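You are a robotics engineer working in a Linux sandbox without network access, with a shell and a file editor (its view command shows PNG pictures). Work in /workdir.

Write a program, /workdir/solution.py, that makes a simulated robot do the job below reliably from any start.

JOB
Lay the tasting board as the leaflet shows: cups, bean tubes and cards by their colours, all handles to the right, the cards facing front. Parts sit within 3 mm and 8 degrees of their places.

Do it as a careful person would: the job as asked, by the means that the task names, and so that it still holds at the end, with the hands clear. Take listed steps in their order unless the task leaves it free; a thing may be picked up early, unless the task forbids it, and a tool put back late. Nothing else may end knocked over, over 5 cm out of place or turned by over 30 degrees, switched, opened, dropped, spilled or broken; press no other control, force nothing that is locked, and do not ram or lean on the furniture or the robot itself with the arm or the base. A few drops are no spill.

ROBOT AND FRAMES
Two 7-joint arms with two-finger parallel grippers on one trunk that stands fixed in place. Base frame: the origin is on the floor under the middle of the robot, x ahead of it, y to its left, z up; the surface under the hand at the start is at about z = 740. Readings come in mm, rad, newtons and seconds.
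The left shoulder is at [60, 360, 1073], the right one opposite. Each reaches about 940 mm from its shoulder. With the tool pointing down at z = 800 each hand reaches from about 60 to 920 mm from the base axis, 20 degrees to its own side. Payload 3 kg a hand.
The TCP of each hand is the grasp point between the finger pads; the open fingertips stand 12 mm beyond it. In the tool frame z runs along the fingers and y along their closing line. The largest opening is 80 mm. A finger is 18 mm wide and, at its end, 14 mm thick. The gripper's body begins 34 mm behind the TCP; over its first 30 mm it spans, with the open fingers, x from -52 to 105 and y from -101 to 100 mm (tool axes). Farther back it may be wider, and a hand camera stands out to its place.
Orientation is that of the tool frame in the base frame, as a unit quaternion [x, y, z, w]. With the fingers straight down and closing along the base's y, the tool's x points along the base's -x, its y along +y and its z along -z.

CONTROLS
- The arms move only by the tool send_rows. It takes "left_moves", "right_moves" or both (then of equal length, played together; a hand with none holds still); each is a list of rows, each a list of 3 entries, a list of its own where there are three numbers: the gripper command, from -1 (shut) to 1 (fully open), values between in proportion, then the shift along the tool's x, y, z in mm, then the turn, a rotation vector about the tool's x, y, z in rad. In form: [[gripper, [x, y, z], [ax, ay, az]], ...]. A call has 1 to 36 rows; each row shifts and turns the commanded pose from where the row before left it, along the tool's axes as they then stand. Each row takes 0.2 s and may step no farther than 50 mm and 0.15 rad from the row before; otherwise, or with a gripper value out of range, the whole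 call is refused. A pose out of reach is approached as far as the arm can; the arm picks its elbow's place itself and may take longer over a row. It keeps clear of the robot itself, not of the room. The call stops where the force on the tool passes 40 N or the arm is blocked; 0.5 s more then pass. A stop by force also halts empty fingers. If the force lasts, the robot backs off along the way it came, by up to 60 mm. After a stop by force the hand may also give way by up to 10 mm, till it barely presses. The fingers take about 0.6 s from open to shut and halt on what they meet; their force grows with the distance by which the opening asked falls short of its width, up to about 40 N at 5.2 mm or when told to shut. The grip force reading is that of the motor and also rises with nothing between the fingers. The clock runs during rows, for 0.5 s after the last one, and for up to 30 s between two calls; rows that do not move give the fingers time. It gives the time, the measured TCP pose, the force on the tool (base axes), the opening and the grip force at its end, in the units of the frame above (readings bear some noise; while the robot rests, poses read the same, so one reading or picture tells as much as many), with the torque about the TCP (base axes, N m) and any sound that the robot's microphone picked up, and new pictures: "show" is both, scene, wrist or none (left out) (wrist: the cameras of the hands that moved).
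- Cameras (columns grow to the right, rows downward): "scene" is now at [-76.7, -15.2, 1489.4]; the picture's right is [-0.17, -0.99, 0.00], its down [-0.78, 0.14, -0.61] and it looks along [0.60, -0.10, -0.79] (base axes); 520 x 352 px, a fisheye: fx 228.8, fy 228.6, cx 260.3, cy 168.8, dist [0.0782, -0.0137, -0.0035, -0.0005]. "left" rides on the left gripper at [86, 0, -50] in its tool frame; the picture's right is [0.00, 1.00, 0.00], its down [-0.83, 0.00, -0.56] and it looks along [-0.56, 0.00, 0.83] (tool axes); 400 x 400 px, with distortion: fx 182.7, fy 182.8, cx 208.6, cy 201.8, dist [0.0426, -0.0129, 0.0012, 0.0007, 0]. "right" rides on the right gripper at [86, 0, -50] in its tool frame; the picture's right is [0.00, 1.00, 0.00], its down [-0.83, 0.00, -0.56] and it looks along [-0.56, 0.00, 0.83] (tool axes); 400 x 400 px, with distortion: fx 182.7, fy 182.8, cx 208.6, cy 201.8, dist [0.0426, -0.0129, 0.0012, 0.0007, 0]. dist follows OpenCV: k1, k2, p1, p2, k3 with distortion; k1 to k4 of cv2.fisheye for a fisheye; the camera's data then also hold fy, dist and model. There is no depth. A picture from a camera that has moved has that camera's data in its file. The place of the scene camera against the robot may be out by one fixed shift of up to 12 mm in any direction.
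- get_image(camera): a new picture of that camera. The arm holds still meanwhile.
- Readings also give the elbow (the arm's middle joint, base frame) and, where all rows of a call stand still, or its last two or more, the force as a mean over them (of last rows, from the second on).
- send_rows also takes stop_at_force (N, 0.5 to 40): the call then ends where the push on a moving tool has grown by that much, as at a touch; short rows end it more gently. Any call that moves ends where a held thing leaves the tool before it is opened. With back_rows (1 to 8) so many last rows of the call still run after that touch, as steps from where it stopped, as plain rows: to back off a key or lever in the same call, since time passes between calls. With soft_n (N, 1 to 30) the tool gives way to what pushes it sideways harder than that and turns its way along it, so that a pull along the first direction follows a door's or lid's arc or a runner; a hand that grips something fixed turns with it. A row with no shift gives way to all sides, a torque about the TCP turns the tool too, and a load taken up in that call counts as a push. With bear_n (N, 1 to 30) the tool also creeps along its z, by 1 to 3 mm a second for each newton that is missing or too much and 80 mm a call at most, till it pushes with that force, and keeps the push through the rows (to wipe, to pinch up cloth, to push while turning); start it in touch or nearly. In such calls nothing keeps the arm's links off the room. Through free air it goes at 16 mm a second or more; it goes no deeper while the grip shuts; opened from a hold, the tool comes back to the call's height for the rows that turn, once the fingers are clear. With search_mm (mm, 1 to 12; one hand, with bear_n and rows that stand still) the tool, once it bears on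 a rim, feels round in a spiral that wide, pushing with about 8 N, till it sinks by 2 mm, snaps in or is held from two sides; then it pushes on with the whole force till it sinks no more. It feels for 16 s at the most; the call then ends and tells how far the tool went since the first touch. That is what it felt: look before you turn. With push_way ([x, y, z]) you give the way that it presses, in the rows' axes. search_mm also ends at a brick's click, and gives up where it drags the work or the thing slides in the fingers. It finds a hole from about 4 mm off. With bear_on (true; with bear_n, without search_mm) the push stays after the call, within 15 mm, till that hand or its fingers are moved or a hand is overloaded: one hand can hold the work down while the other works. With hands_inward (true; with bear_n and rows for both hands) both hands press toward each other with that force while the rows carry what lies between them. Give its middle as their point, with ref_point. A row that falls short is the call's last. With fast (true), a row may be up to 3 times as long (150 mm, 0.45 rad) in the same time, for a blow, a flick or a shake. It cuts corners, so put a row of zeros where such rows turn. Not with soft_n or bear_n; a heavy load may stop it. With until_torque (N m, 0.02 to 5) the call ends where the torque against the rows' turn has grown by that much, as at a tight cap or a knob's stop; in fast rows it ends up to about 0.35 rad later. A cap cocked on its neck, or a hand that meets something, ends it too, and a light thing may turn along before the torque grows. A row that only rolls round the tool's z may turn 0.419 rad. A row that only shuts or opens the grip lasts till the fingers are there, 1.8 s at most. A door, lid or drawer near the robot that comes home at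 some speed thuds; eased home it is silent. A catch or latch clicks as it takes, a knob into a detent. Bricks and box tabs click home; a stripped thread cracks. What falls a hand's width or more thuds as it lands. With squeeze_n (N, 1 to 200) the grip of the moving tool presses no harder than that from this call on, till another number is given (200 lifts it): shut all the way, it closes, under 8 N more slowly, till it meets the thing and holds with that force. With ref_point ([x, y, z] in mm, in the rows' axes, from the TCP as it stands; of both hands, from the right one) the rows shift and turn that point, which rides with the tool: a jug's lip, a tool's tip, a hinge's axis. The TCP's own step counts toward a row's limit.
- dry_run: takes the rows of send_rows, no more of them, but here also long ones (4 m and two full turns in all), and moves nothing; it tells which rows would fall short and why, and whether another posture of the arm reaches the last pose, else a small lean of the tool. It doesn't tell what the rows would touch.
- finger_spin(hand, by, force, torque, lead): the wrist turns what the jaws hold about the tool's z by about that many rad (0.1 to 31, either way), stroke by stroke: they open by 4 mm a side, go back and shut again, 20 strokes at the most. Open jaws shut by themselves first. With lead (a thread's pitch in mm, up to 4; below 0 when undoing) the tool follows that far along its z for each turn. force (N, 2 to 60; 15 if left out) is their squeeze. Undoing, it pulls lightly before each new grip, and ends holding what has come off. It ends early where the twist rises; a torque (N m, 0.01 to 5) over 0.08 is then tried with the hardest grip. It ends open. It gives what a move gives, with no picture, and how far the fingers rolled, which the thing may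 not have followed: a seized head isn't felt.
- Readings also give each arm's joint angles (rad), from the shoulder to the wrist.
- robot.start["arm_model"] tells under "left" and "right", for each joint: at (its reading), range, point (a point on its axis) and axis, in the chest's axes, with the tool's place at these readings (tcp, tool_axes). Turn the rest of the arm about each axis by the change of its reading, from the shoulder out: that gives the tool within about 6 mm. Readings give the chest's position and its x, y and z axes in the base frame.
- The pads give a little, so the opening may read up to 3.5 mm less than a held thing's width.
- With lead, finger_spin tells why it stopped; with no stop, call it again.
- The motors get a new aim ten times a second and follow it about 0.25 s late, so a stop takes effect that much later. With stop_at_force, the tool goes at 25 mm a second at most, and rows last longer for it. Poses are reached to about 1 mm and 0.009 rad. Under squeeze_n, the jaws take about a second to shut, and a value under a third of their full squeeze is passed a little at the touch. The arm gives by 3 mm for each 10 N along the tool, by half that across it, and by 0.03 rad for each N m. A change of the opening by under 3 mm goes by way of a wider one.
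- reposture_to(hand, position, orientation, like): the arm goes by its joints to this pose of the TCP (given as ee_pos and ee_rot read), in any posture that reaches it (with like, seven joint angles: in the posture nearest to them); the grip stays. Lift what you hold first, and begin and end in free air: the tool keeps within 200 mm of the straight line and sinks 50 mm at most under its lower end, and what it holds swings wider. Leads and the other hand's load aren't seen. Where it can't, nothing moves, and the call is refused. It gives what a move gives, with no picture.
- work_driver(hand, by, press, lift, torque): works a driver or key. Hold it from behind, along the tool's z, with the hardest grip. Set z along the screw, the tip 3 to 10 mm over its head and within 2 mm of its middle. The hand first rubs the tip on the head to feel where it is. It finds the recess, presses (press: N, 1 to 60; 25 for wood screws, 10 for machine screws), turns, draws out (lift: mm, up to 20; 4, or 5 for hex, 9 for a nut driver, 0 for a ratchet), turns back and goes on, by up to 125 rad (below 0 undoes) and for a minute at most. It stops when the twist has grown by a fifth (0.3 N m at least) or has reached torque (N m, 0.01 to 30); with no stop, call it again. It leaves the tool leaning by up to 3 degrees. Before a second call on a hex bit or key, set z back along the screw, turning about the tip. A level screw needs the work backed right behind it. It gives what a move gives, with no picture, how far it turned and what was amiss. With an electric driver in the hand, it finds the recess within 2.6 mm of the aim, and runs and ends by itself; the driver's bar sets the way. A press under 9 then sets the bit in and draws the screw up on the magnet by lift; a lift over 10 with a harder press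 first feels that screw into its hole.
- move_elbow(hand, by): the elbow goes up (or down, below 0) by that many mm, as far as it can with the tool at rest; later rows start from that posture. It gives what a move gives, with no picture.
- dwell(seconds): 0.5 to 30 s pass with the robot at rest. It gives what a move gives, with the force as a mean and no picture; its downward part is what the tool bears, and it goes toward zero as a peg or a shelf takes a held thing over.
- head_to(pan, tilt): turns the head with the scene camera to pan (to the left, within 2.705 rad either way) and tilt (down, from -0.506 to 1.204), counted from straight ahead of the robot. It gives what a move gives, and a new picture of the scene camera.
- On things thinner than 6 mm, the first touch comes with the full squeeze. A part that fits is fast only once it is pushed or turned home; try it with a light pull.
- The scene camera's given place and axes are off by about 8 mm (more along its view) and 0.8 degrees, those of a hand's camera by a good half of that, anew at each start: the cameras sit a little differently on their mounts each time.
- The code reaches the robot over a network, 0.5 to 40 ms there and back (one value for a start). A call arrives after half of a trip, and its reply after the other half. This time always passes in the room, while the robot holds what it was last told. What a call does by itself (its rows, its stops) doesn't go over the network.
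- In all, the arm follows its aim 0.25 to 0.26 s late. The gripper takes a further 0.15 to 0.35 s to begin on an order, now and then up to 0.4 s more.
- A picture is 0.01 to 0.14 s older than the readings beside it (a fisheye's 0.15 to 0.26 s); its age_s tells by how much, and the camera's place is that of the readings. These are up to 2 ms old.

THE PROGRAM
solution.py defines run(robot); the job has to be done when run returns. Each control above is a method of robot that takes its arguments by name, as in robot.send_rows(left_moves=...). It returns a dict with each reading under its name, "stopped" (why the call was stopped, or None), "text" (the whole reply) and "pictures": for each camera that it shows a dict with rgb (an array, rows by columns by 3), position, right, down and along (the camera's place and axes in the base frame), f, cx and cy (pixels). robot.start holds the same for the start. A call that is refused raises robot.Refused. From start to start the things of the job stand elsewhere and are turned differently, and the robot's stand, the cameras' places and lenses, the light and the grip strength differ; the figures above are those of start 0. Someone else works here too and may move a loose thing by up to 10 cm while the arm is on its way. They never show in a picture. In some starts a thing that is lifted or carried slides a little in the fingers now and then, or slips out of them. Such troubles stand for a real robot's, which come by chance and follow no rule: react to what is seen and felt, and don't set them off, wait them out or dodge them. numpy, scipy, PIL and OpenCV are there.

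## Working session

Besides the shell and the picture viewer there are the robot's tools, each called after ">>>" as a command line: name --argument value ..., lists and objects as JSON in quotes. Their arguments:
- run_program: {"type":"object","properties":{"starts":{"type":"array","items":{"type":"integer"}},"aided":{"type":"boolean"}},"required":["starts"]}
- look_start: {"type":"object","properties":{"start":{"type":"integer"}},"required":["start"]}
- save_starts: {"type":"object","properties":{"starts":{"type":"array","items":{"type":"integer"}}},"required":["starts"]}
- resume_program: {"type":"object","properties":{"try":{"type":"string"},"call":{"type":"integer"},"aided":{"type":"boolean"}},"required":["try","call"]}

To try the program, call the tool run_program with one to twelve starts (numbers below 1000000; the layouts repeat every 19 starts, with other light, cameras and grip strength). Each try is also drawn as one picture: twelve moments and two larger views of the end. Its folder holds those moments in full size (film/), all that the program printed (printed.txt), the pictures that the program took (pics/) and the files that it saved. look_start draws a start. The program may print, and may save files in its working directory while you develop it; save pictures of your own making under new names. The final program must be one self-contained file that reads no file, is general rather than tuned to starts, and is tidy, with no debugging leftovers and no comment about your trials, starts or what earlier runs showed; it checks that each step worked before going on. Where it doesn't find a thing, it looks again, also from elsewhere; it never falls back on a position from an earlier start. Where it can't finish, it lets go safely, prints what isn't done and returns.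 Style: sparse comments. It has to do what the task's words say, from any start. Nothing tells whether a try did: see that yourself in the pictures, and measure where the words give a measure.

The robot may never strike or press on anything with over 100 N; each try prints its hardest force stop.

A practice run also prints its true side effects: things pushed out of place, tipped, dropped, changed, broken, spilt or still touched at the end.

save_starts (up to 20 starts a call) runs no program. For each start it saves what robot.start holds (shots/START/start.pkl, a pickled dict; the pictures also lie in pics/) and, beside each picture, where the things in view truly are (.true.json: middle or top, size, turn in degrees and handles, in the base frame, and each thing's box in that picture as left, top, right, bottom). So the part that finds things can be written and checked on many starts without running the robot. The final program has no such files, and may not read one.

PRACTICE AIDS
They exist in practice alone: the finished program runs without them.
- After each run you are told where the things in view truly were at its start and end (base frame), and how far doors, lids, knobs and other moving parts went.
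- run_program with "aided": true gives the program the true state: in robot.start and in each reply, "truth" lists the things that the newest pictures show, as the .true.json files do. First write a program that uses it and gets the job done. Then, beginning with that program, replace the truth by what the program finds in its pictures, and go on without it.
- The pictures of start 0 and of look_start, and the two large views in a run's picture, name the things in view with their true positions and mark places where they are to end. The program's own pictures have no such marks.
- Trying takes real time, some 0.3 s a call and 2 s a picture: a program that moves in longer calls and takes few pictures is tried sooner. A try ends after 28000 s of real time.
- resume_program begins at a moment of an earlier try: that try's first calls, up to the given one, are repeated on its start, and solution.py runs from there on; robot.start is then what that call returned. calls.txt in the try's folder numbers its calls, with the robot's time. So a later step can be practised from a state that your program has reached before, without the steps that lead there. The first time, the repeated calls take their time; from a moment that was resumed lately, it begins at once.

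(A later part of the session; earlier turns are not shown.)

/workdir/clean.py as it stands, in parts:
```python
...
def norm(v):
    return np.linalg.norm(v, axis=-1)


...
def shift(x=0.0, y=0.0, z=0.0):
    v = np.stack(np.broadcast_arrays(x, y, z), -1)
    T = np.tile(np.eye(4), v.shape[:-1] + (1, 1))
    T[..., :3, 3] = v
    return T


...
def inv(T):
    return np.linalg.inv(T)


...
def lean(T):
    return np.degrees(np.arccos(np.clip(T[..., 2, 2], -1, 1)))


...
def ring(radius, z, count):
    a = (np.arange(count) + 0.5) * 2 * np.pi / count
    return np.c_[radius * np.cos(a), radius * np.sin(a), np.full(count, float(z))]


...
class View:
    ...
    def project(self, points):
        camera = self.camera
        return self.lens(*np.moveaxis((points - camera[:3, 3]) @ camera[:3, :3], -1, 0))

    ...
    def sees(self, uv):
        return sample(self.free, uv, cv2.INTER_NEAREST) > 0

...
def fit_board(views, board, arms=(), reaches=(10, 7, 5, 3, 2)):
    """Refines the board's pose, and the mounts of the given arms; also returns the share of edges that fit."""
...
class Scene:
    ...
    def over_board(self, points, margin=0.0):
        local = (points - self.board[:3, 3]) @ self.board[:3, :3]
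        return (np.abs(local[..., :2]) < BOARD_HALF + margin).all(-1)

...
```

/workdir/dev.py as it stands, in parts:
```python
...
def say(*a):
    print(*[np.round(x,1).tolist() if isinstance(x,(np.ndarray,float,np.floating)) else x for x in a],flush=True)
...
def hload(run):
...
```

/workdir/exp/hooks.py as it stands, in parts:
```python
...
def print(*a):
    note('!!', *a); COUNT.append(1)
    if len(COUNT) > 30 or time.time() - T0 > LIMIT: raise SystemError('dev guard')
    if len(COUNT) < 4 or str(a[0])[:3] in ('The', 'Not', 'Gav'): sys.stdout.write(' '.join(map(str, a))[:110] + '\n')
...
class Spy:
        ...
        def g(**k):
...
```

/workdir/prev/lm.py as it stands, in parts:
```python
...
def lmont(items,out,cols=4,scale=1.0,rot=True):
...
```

```bash
cd /workdir; export OMP_NUM_THREADS=1; cat lm.py; cat > t_a.py <<'EOF'
from dev import *
ims=[]
for run,idx,word in (('036_start69',53,'green origin'),('036_start76',63,'green origin'),('036_start79',57,'blue origin'),('036_start84',59,'red origin')):
    L,arms,sc=hload(run)
    for i in range(idx-1,idx+3):
        l=L[i]; t=[t for t in l['truth'] if word in t['name']]
        say(run,i,l['tag'],t[:1])
        v=l['view']
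        if t:
            c=v.project(np.array([t[0]['centre']]))[0]; k=3
            ims.append(cv2.warpAffine(v.pixels,np.array([[k,0,150-k*c[0]],[0,k,150-k*c[1]]]),(300,300),flags=cv2.INTER_CUBIC))
        else: ims.append(cv2.resize(v.pixels,(300,300)))
im=np.vstack([np.hstack(ims[i:i+4]) for i in range(0,16,4)])
cv2.imwrite('v/m.png',im[...,::-1])
EOF
python t_a.py
```

```text
import sys,pickle,numpy as np
from PIL import Image, ImageDraw
def lmont(items,out,cols=4,scale=1.0,rot=True):
    w=int(400*scale)
    W=Image.new('RGB',(cols*w,((len(items)+cols-1)//cols)*w))
    for k,(name,a) in enumerate(items):
        im=Image.fromarray(np.clip(a,0,255).astype(np.uint8))
        if rot: im=im.rotate(180)
        im=im.resize((w,w),Image.BICUBIC)
        ImageDraw.Draw(im).text((4,4),name,fill=(255,255,0),font_size=14)
        W.paste(im,((k%cols)*w,(k//cols)*w))
    W.save(out)
if __name__=='__main__':
    L=pickle.load(open(f'runs/{sys.argv[1]}/log.pkl','rb'))
    sel=sys.argv[4:]
    items=[(f"{i} {l['tag']} {l.get('kind','')}",l['pic']['rgb']) for i,l in enumerate(L) if 'pic' in l and (str(i) in sel or l['tag'] in sel or l['tag']+':'+str(l.get('kind')) in sel)]
    lmont(items,'v/m.png',int(sys.argv[2]),float(sys.argv[3]))
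036_start69 52 look_round [{'name': 'green origin card', 'centre': [637.0, -170.0, 770.0], 'size': [60.0, 2.0, 62.0], 'yaw': 3.0, 'tilt': 90, 'foot_top_z': [740.0, 800.0]}]
036_start69 53 look_round [{'name': 'green origin card', 'centre': [637.0, -170.0, 770.0], 'size': [60.0, 2.0, 62.0], 'yaw': 3.0, 'tilt': 90, 'foot_top_z': [740.0, 800.0]}]
036_start69 54 look_round [{'name': 'green origin card', 'centre': [637.0, -170.0, 770.0], 'size': [60.0, 2.0, 62.0], 'yaw': 3.0, 'tilt': 90, 'foot_top_z': [740.0, 800.0]}]
036_start69 55 look_round [{'name': 'green origin card', 'centre': [637.0, -170.0, 770.0], 'size': [60.0, 2.0, 62.0], 'yaw': 3.0, 'tilt': 90, 'foot_top_z': [740.0, 800.0]}]
036_start76 62 look_round [{'name': 'green origin card', 'centre': [680.0, -81.0, 795.0], 'size': [60.0, 2.0, 62.0], 'yaw': -90.0, 'tilt': 0, 'foot_top_z': [764.0, 826.0]}]
036_start76 63 look_round [{'name': 'green origin card', 'centre': [680.0, -81.0, 795.0], 'size': [60.0, 2.0, 62.0], 'yaw': -90.0, 'tilt': 0, 'foot_top_z': [764.0, 826.0]}]
036_start76 64 look_round [{'name': 'green origin card', 'centre': [680.0, -81.0, 795.0], 'size': [60.0, 2.0, 62.0], 'yaw': -90.0, 'tilt': 0, 'foot_top_z': [764.0, 826.0]}]
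036_start76 65 look_round [{'name': 'green origin card', 'centre': [680.0, -81.0, 795.0], 'size': [60.0, 2.0, 62.0], 'yaw': -90.0, 'tilt': 0, 'foot_top_z': [764.0, 826.0]}]
036_start79 56 look_round [{'name': 'blue origin card', 'centre': [617.0, -33.0, 795.0], 'size': [60.0, 2.0, 62.0], 'yaw': -90.0, 'tilt': 0, 'foot_top_z': [764.0, 826.0]}]
036_start79 57 look_round [{'name': 'blue origin card', 'centre': [617.0, -33.0, 795.0], 'size': [60.0, 2.0, 62.0], 'yaw': -90.0, 'tilt': 0, 'foot_top_z': [764.0, 826.0]}]
036_start79 58 look_round [{'name': 'blue origin card', 'centre': [617.0, -33.0, 795.0], 'size': [60.0, 2.0, 62.0], 'yaw': -90.0, 'tilt': 0, 'foot_top_z': [764.0, 826.0]}]
036_start79 59 look_round [{'name': 'blue origin card', 'centre': [617.0, -33.0, 795.0], 'size': [60.0, 2.0, 62.0], 'yaw': -90.0, 'tilt': 0, 'foot_top_z': [764.0, 826.0]}]
036_start84 58 look_round [{'name': 'red origin card', 'centre': [561.0, 24.0, 795.0], 'size': [60.0, 2.0, 62.0], 'yaw': -90.0, 'tilt': 0, 'foot_top_z': [764.0, 826.0]}]
036_start84 59 look_round [{'name': 'red origin card', 'centre': [561.0, 24.0, 795.0], 'size': [60.0, 2.0, 62.0], 'yaw': -90.0, 'tilt': 0, 'foot_top_z': [764.0, 826.0]}]
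036_start84 60 look_round [{'name': 'red origin card', 'centre': [561.0, 24.0, 795.0], 'size': [60.0, 2.0, 62.0], 'yaw': -90.0, 'tilt': 0, 'foot_top_z': [764.0, 826.0]}]
036_start84 61 look_round [{'name': 'red origin card', 'centre': [561.0, 24.0, 795.0], 'size': [60.0, 2.0, 62.0], 'yaw': -90.0, 'tilt': 0, 'foot_top_z': [764.0, 826.0]}]
```

View /workdir/v/m.png

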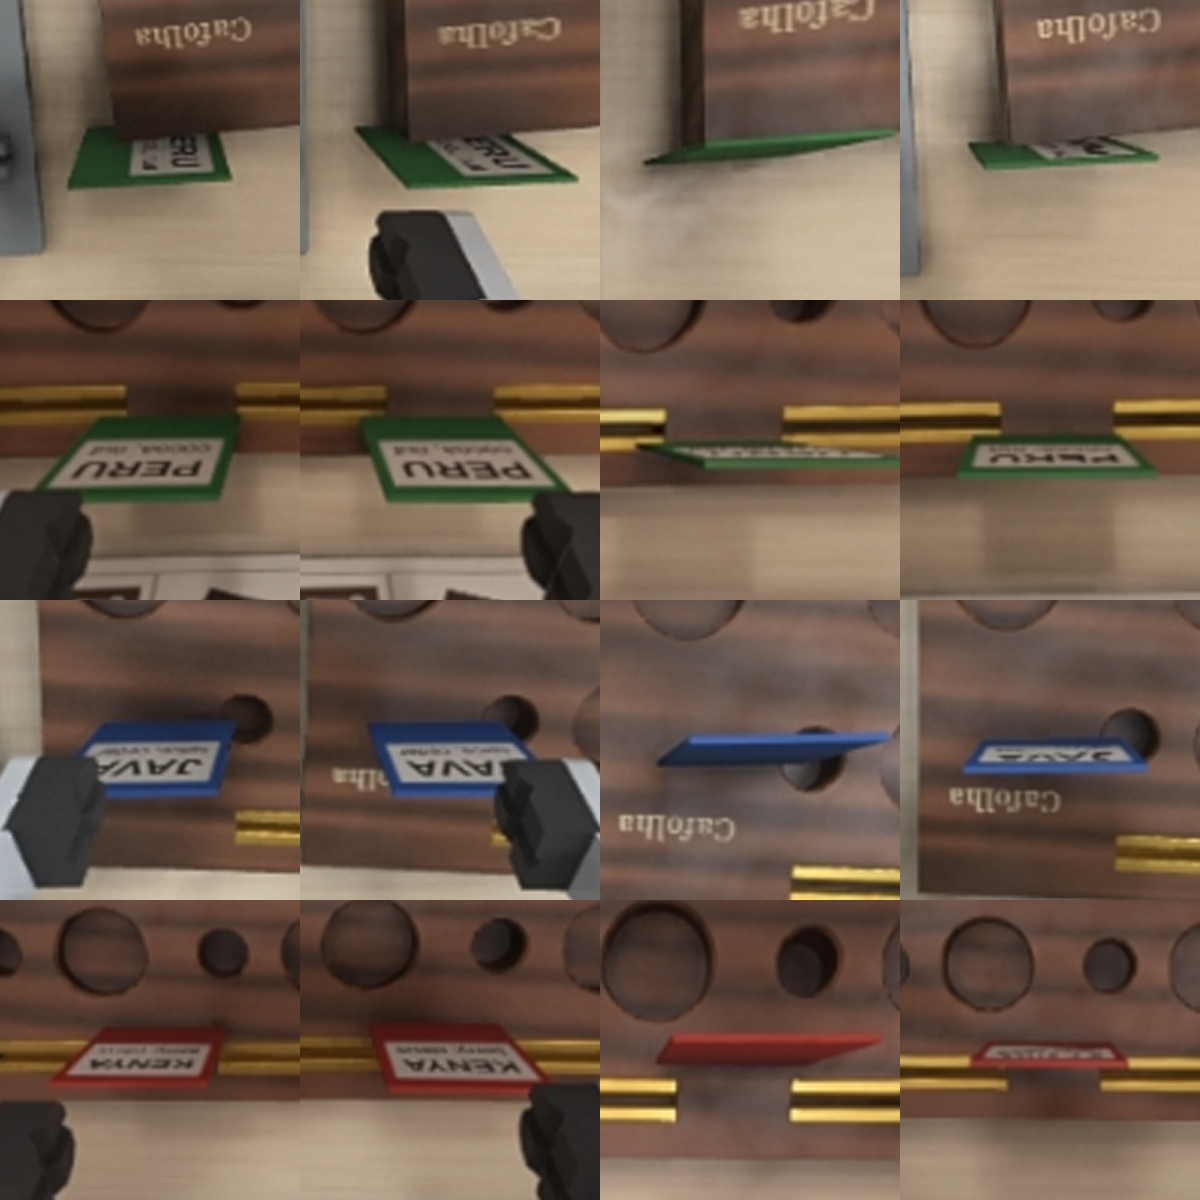

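```bash
cd /workdir; for r in runs/03[2-6]_*; do [ -f $r/trace.txt ] && grep -B3 -E "board may not be" $r/trace.txt | grep -E "board fit" | sed "s|^|$r |"; done; echo; cat runs/03[2-6]_*/trace.txt | grep -E "board fit 1 " | awk '{gsub(/[\[\],]/,""); g=sqrt($5*$5+$6*$6); b=int($4/10); n[b]++; s[b]+=g; if(g>m[b])m[b]=g} END{for(b=0;b<11;b++) if(n[b]) print b*10, n[b], s[b]/n[b], m[b]}'; grep -E "dish" runs/036_start76/trace.txt | cut -c1-200 | head -40
```

```text
runs/036_start84    board fit 1 50 [0.1, 3.3]
runs/036_start84    board fit 1 48 [0.0, 4.6]

30 6 0.715847 1.78885
40 16 0.817455 4.6
50 81 0.645477 4.70956
60 95 0.536361 1.60312
70 81 0.572612 8.10247
80 58 0.58823 2.06155
90 16 0.460344 0.905539
100 2 0.473607 0.5
  search dish [(123, 809, 344, 741, 5)] 6 s
  measure 91 dish 101 [813.2, 343.2, 739.9] d [2.7, 5.5]
  measure 117 dish 134 [813.3, 343.5, 739.9] d [0.4, 0.0]
== plan 545 dish left contact [0.0, 0.0, 29.0] tilt 0.0 0.0 cost 2.9 seat [556.2, -216.1, 753.9] 0.0 shun 0 took 0.3 real 1001
   sight 169 dish m 79 d [1.1, 0.0]
   sight 170 dish m 147 d [0.4, 0.0]
== plan 575 dish left contact [0.0, 0.0, 29.0] tilt 0.2 0.0 cost 3.0 seat [556.2, -216.1, 753.9] 0.0 shun 0 took 1.4 real 1024
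   sight 176 dish m 19 d [1.4, 0.0]
!! the dish may not be where it should be
== plan 600 dish left contact [0.0, 0.0, 29.0] tilt 0.2 0.0 cost 3.0 seat [556.2, -216.1, 753.9] 0.0 shun 0 took 2.0 real 1078
   sight 187 dish m 14 d [0.5, 0.0]
!! the dish may not be where it should be
== plan 625 dish left contact [0.0, 0.0, 29.0] tilt 0.2 0.0 cost 3.0 seat [556.2, -216.1, 753.9] 0.0 shun 0 took 3.0 real 1150
   sight 198 dish m 16 d [2.5, 0.0]
!! the dish may not be where it should be
== plan 650 dish left contact [0.0, 0.0, 29.0] tilt 0.2 0.0 cost 3.0 seat [556.2, -216.1, 753.9] 0.0 shun 0 took 1.8 real 1214
   sight 209 dish m 15 d [1.9, 0.0]
   sight 210 dish m 23 d [3.1, 0.0]
== plan 684 dish left contact [0.0, 0.0, 29.0] tilt 0.2 0.0 cost 3.0 seat [556.2, -216.1, 753.9] 0.0 shun 1 took 3.5 real 1290
   sight 221 dish m 4 d [1.9, 0.0]
!! the dish may not be where it should be
== plan 709 dish left contact [0.0, 0.0, 29.0] tilt 0.2 0.0 cost 3.0 seat [556.2, -216.1, 753.9] 0.0 shun 1 took 2.9 real 1355
   sight 232 dish m 11 d [3.0, 0.0]
   sight 233 dish m 6 d [1.9, 0.0]
== plan 743 dish left contact [0.0, 0.0, 29.0] tilt 0.2 0.0 cost 3.0 seat [556.2, -216.1, 753.9] 0.0 shun 2 took 2.1 real 1431
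   sight 244 dish m 13 d [0.1, 0.0]
   sight 245 dish m 10 d [1.6, 0.0]
  search dish [(108, 807, 335, 740, 0)] 1 s
== plan 780 dish left contact [0.0, 0.0, 29.0] tilt 0.0 0.0 cost 2.9 seat [556.2, -216.1, 753.9] 0.0 shun 3 took 7.7 real 1503
   sight 256 dish m 62 d [1.3, 0.0]
   sight 257 dish m 154 d [0.7, 0.0]
   sight 259 dish m 101 d [0.4, 0.0]
  measure 306 dish 198 [557.0, -215.4, 755.3] d [1.4, 0.9]
  measure 370 dish 200 [556.8, -215.5, 755.5] d [0.3, 0.2]
  measure 410 dish 208 [556.6, -215.6, 755.6] d [0.2, 0.4]
  measure 416 dish 244 [555.9, -215.1, 755.4] d [0.4, 1.2]
  measure 422 dish 247 [556.2, -215.4, 755.5] d [0.3, 0.4]
  measure 428 dish 247 [556.1, -215.3, 755.9] d [0.3, 0.4]
  measure 438 dish 204 [555.8, -216.0, 755.8] d [0.5, 1.6]
  measure 464 dish 191 [556.7, -215.8, 755.4] d [0.6, 1.6]
```

```bash
cd /workdir; grep -A28 -E "== plan.*dish" runs/036_start76/trace.txt | grep -vE "elbow|measure.*(card|tube|glass|spoon|cup)|search.*card" | cut -c1-160 | head -60; cat sub.py; cat t_p.py
```

```text
== plan 545 dish left contact [0.0, 0.0, 29.0] tilt 0.0 0.0 cost 2.9 seat [556.2, -216.1, 753.9] 0.0 shun 0 took 0.3 real 1001
   sight 169 dish m 79 d [1.1, 0.0]
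   down 0.1 [-0.6, -0.8] 
   sight 170 dish m 147 d [0.4, 0.0]
!! the left hand holds nothing
REVIEWED []
!! the left arm stopped: stopped in row 9 (left hand): the held thing left the tool; the commanded pose is now the measured one
== plan 575 dish left contact [0.0, 0.0, 29.0] tilt 0.2 0.0 cost 3.0 seat [556.2, -216.1, 753.9] 0.0 shun 0 took 1.4 real 1024
   sight 176 dish m 19 d [1.4, 0.0]
REVIEWED []
!! the dish may not be where it should be
== plan 600 dish left contact [0.0, 0.0, 29.0] tilt 0.2 0.0 cost 3.0 seat [556.2, -216.1, 753.9] 0.0 shun 0 took 2.0 real 1078
   sight 187 dish m 14 d [0.5, 0.0]
REVIEWED []
!! the dish may not be where it should be
== plan 625 dish left contact [0.0, 0.0, 29.0] tilt 0.2 0.0 cost 3.0 seat [556.2, -216.1, 753.9] 0.0 shun 0 took 3.0 real 1150
   sight 198 dish m 16 d [2.5, 0.0]
REVIEWED []
!! the dish may not be where it should be
== plan 650 dish left contact [0.0, 0.0, 29.0] tilt 0.2 0.0 cost 3.0 seat [556.2, -216.1, 753.9] 0.0 shun 0 took 1.8 real 1214
   sight 209 dish m 15 d [1.9, 0.0]
   down -0.4 [0.8, 0.0] 
   sight 210 dish m 23 d [3.1, 0.0]
REVIEWED []
!! the left hand holds nothing
== plan 684 dish left contact [0.0, 0.0, 29.0] tilt 0.2 0.0 cost 3.0 seat [556.2, -216.1, 753.9] 0.0 shun 1 took 3.5 real 1290
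   sight 221 dish m 4 d [1.9, 0.0]
REVIEWED []
!! the dish may not be where it should be
== plan 709 dish left contact [0.0, 0.0, 29.0] tilt 0.2 0.0 cost 3.0 seat [556.2, -216.1, 753.9] 0.0 shun 1 took 2.9 real 1355
   sight 232 dish m 11 d [3.0, 0.0]
   down -0.3 [-0.1, 0.4] 
   sight 233 dish m 6 d [1.9, 0.0]
REVIEWED []
!! the left hand holds nothing
== plan 743 dish left contact [0.0, 0.0, 29.0] tilt 0.2 0.0 cost 3.0 seat [556.2, -216.1, 753.9] 0.0 shun 2 took 2.1 real 1431
   sight 244 dish m 13 d [0.1, 0.0]
   down 0.1 [0.1, -1.0] 
   sight 245 dish m 10 d [1.6, 0.0]
  search dish [(108, 807, 335, 740, 0)] 1 s
REVIEWED []
!! the left hand holds nothing
== plan 780 dish left contact [0.0, 0.0, 29.0] tilt 0.0 0.0 cost 2.9 seat [556.2, -216.1, 753.9] 0.0 shun 3 took 7.7 real 1503
   sight 256 dish m 62 d [1.3, 0.0]
   down -0.6 [-0.0, 0.3] 
   sight 257 dish m 154 d [0.7, 0.0]
   load 258 m [159, 158] d [0.2, 0.3, -0.2] 0.4 w 48.5
   board fit 1 81 [0.1, 0.8]
   down 0.1 [1.0, 0.2] 
   down 3.1 [-0.0, -0.2] stop
   sight 259 dish m 101 d [0.4, 0.0]
== plan 805 red cup left contact [0.0, 0.0, 41.0] tilt 15.0 15.0 cost 2.0 seat [552.2, 89.9, 753.9] 0.0 shun 3 took 0.3 real 1533
   sight 260 red cup m 89 d [0.2, 0.3]
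   down -0.1 [0.6, 0.3] 
   sight 261 red cup m 73 d [0.6, 0.3]
   load 262 m [57, 62] d [0.0, 0.0, 0.0] 0.0 w 54.7
   board fit 1 57 [-0.3, 0.3]
   down -0.0 [-0.3, 0.1] 
   down 3.0 [-0.1, -0.5] stop
   sight 263 red cup m 71 d [0.6, 0.0]
def sub(path, *pairs):
    s=open(path).read()
    for a,b in zip(pairs[::2],pairs[1::2]):
        assert s.count(a)==1,(path,a,s.count(a))
        s=s.replace(a,b)
    open(path,'w').write(s)
def between(path, a, b, new):
    s=open(path).read(); assert s.count(a)==1,(path,a); i=s.index(a); j=s.index(b,i+1) if b else len(s)
    open(path,'w').write(s[:i]+new+s[j:])
# offline planner test: t_p.py run kind n  -> random fallen poses, follows the chain of plans
from dev import *
run,kind,n=sys.argv[1],sys.argv[2],int(sys.argv[3]); rng=np.random.default_rng(int(sys.argv[4]) if len(sys.argv)>4 else 0)
L,arms,sc=hload(run); l=[l for l in L if l['tag']=='take'][0]; sc.board=l['board']
for p,(k,c,T) in zip(sc.parts,l['parts']): p.pose=T
for k in ORDER[:ORDER.index(kind)]:
    for p,c in zip([p for p in sc.parts if p.kind==k],['blue'] if k=='dish' else COLUMNS): sc.vacate(k,p.pose); p.pose=sc.seat(k,c)
pl=Planner(sc,list(arms.values())); group=[p for p in sc.parts if p.kind==kind]; origins=[p.pose for p in group]; H=list(sc.holders)
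for it in range(n):
    j=rng.integers(len(group)); sc.holders=list(H); cols=['blue'] if kind=='dish' else list(COLUMNS)
    for i,(p,c) in enumerate(zip(group,cols)):
        p.pose=sc.seat(kind,c) if i<j else origins[i]
        if i<=j: sc.vacate(kind,origins[i])
    part=group[j]; seat=sc.seat(kind,cols[j]); others=cKDTree(sc.obstacles(without=part))
    while True:
        xy=origins[j][:2,3]+(seat-origins[j])[:2,3]*rng.random()+rng.normal(0,35,2); c=np.r_[xy,0]
        T=shift(*xy)@turn(z=rng.random()*360)@FALLEN[kind][rng.integers(len(FALLEN[kind]))]
        pts=apply(T,SURFACE[kind]); g=pts[:,2]-sc.table-pl.headroom(pts); T=shift(z=sc.table+g.max())@T
        if g.min()==g.max() and sc.inside[cells(c)]>25 and others.query(apply(T,SURFACE[kind]))[0].min()>3: break
    part.pose=T; out=[]; t=time.time()
    for step in range(6):
        p=pl.plan(part,seat,True)
        if p is None:
            g=pl.open_ground(part)
            if g is not None: out.append(f'slide{gap(g,part.pose):.0f}'); part.pose=g; continue
            sc.holders=[]; b=pl.blockers(part); out.append('dig'+str([str(o) for o in b])); keep=[o.pose for o in b]; ok=True
            for o in b+[part]:
                a=pl.aside(o)
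                if a is None: ok=False; break
                o.pose=a.rest
            for o,T_ in zip(b,keep): o.pose=T_
            if not ok: out.append('NONE'); break
            continue
        done=gap(p.rest,seat)<1 and lean(p.rest)<10
        out.append(f"{p.arm.name[0]}{p.cost:.0f}:{180-lean(part.pose@p.grasp.tool):.0f}>{180-lean(p.goal@p.grasp.tool):.0f}"+('' if done else f" lean{lean(p.rest):.0f}@{p.rest[:2,3].round().astype(int).tolist()}"))
        part.pose=p.rest
        if done: break
    print(j,T[:3,3].round().astype(int).tolist(),*out,f'{time.time()-t:.0f}s',flush=True)
import resource; print('rss',resource.getrusage(resource.RUSAGE_SELF).ru_maxrss//1024)
```

```bash
cd /workdir; export OMP_NUM_THREADS=1; cat > t_a.py <<'EOF'
from dev import *
L,arms,sc=hload('036_start76')
items=[]
for i in list(range(171,176))+list(range(177,184)):
    l=L[i]; v=l['view']; c=np.array([807,335,761.]); ball=c+35*np.r_[ring(1,0,8),np.eye(3)[2:],np.zeros((1,3))]
    say(i,l['tag'],v.tool[:3,3],180-lean(v.tool),v.sees(v.project(ball)).mean(),[p[2][:3,3].round() for p in l['parts'] if p[0]=='dish' and p[2] is not None])
    items.append((str(i),v.pixels))
lmont(items,'v/m.png',4,0.75)
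EOF
python t_a.py; sed -n '/== plan 545/,/== plan 600/p' runs/036_start76/trace.txt | cut -c1-150
```

```text
171 look_round [741.3, 386.3, 908.1] 23.8 1.0 [array([813., 343., 862.])]
172 look_round [741.1, 397.2, 908.4] 23.8 0.9 [array([813., 343., 862.])]
173 look_round [740.9, 293.0, 908.5] 23.8 1.0 [array([813., 343., 862.])]
174 look_round [743.2, 314.0, 909.4] 23.8 1.0 [array([813., 343., 862.])]
175 look_round [740.3, 348.7, 908.7] 23.8 1.0 [array([813., 343., 862.])]
177 look_round [741.9, 386.3, 908.6] 24.0 1.0 [array([813., 343., 862.])]
178 look_round [740.2, 397.4, 908.1] 24.0 0.9 [array([813., 343., 862.])]
179 look_round [742.5, 292.8, 908.4] 24.0 1.0 [array([813., 343., 862.])]
180 look_round [743.3, 313.4, 908.7] 24.0 1.0 [array([813., 343., 862.])]
181 look_round [740.2, 348.7, 908.1] 24.0 1.0 [array([813., 343., 862.])]
182 look_round [733.3, 510.8, 878.4] 24.0 0.8 [array([813., 343., 862.])]
183 look_round [704.7, 544.1, 878.0] 24.0 0.7 [array([813., 343., 862.])]
== plan 545 dish left contact [0.0, 0.0, 29.0] tilt 0.0 0.0 cost 2.9 seat [556.2, -216.1, 753.9] 0.0 shun 0 took 0.3 real 1001
   sight 169 dish m 79 d [1.1, 0.0]
   down 0.1 [-0.6, -0.8] 
   sight 170 dish m 147 d [0.4, 0.0]
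!! the left hand holds nothing
  measure 175 red cup 131 [676.1, 348.7, 747.9] d [0.3, 1.0]
  search green card [] 1 s
REVIEWED []
!! the left arm stopped: stopped in row 9 (left hand): the held thing left the tool; the commanded pose is now the measured one
== plan 575 dish left contact [0.0, 0.0, 29.0] tilt 0.2 0.0 cost 3.0 seat [556.2, -216.1, 753.9] 0.0 shun 0 took 1.4 real 1024
   sight 176 dish m 19 d [1.4, 0.0]
  measure 181 red cup 132 [676.1, 348.8, 747.9] d [0.0, 0.8]
  search green card [(38, 709, 505, 740, 2)] 1 s
  measure 186 green card 15 [710.0, 504.9, 740.1] d [1.1, 11.0]
REVIEWED []
!! the dish may not be where it should be
== plan 600 dish left contact [0.0, 0.0, 29.0] tilt 0.2 0.0 cost 3.0 seat [556.2, -216.1, 753.9] 0.0 shun 0 took 2.0 real 1078
```

```bash
cd /workdir; for f in runs/03[2-6]_*/trace.txt; do awk -v f=$f '/== plan/{p=$0} /board fit 1 /{l=$0; gsub(/[\[\],]/,""); g=sqrt($5*$5+$6*$6); if(g>1.9||$4<38) print f, l, "<-", substr(p,1,120)}' $f; done; grep -hE "^   load" -B6 runs/03[2-6]_*/trace.txt | awk '/== plan/{k=($5=="card")} /load/{if(k) print $NF}' | sort -n | uniq -c
```

```text
runs/032_start43/trace.txt    board fit 1 35 [0.8, -1.6] <- == plan 836 dish right contact [0.0, 0.0, 29.0] tilt 16.6 0.0 cost 0.3 seat [488.0, -140.0, 753.9] 0.0 shun 0 took 0.8 r
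runs/032_start44/trace.txt    board fit 1 36 [-0.8, 0.1] <- == plan 481 blue cup left contact [0.0, 0.0, 46.0] tilt 15.0 15.0 cost 3.0 seat [626.2, -114.2, 754.2] 0.0 shun 1 took 0
runs/036_start74/trace.txt    board fit 1 80 [-0.8, 1.9] <- == plan 242 red card right contact [0.0, 0.0, 25.0] tilt 10.2 0.0 cost 3.7 HALT [626.6, -188.7, 765.1] 90.0 shun 0 took 
runs/036_start79/trace.txt    board fit 1 54 [-2.3, 0.2] <- == plan 1876 red cup left contact [0.0, 0.0, 30.0] tilt 38.6 40.0 cost 4.0 seat [560.5, 255.2, 754.4] 0.0 shun 8 took 5.
runs/036_start84/trace.txt    board fit 1 55 [0.3, 4.7] <- == plan 442 blue card right contact [0.0, 0.0, 25.0] tilt 0.0 0.0 cost 3.7 HALT [429.6, -217.0, 765.2] 90.0 shun 0 took 
runs/036_start84/trace.txt    board fit 1 50 [0.1, 3.3] <- == plan 578 blue card right contact [0.0, 0.0, 33.0] tilt 0.0 0.0 cost 3.1 HALT [462.1, -217.1, 765.2] 90.0 shun 9 took 
runs/036_start84/trace.txt    board fit 1 48 [0.0, 4.6] <- == plan 578 blue card right contact [0.0, 0.0, 33.0] tilt 0.0 0.0 cost 3.1 HALT [462.1, -217.1, 765.2] 90.0 shun 9 took 
runs/036_start84/trace.txt    board fit 1 74 [-0.2, -8.1] <- == plan 870 dish left contact [0.0, 0.0, 29.0] tilt 0.0 0.0 cost 2.4 seat [456.5, -220.1, 754.2] 0.0 shun 11 took 0.5 re
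      1 2.2
      1 20.3
      1 21.2
      1 21.7
      1 58.4
      2 58.7
      1 58.8
      2 58.9
      4 59.0
      9 59.1
     14 59.2
     12 59.3
     10 59.4
     11 59.5
      6 59.6
      4 59.7
      6 61.4
     16 61.7
```

```bash
cd /workdir; export OMP_NUM_THREADS=1; cp -r src old/src_036; cat > t_a.py <<'EOF'
from dev import *
out=[]
for run in ['035_start54','035_start56','035_start58','036_start70','036_start72','036_start74','036_start79','036_start84','036_start85']:
    L,arms,sc=hload(run)
    for i,l in enumerate(L):
        if l['tag']=='put' and L[i-1]['tag']=='take':
            v=l['view']; b=l['board']; g=v.tool@l['held']
            if not sc.over_board(g[:3,3]): continue
            row=[]
            for re in((6,4,2),(3,2),(2,2)):
                bb,sh=fit_board([v],b,reaches=re); row+=[*(inv(b)@(bb@inv(b)@g-g))[:2,3],sh]
            moved=[fit_board([v],b@shift(*d),reaches=(3,2))[1] for d in((0,12,0),(0,-40,0),(30,0,0),(20,20,0))]
            out.append(row+moved)
            if norm(np.array(row[:2]))>1.7: say(run,i,l['load'],np.array(row))
            l.pop('view')
o=np.array(out); print(len(o)); 
for k in(0,3,6): print(np.percentile(norm(o[:,k:k+2]),[50,90,99,100]).round(2),np.percentile(o[:,k+2],[0,5,50]).round(2),np.percentile(norm(o[:,k:k+2]-o[:,:2]),[50,90,99]).round(2))
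print(np.percentile(o[:,9:],[5,50,95,100],axis=0).round(2))
EOF
python t_a.py
```

```text
036_start74 72 ('card', 'red') [-2.0, -0.7, 0.8, -2.0, -0.7, 0.8, -2.0, -0.6, 0.8]
036_start79 333 ('cup', 'red') [-0.2, -2.0, 0.5, -0.2, -2.0, 0.5, -0.2, -2.0, 0.5]
036_start84 159 ('card', 'blue') [-4.7, 0.3, 0.6, -5.2, 0.3, 0.5, -5.4, 0.3, 0.5]
036_start84 183 ('card', 'blue') [-3.3, 0.1, 0.5, -3.2, 0.1, 0.5, -3.3, 0.1, 0.5]
036_start84 238 ('dish', None) [8.2, 0.2, 0.7, -0.0, 0.1, 0.8, -0.0, 0.1, 0.8]
166
[0.54 0.85 3.78 8.19] [0.38 0.51 0.68] [0. 0. 0.]
[0.53 0.84 2.48 5.21] [0.38 0.51 0.68] [0.   0.01 0.2 ]
[0.53 0.84 2.49 5.37] [0.38 0.5  0.68] [0.   0.01 0.25]
[[0.07 0.03 0.28 0.04]
 [0.16 0.13 0.4  0.08]
 [0.39 0.23 0.58 0.19]
 [0.48 0.28 0.68 0.24]]
```

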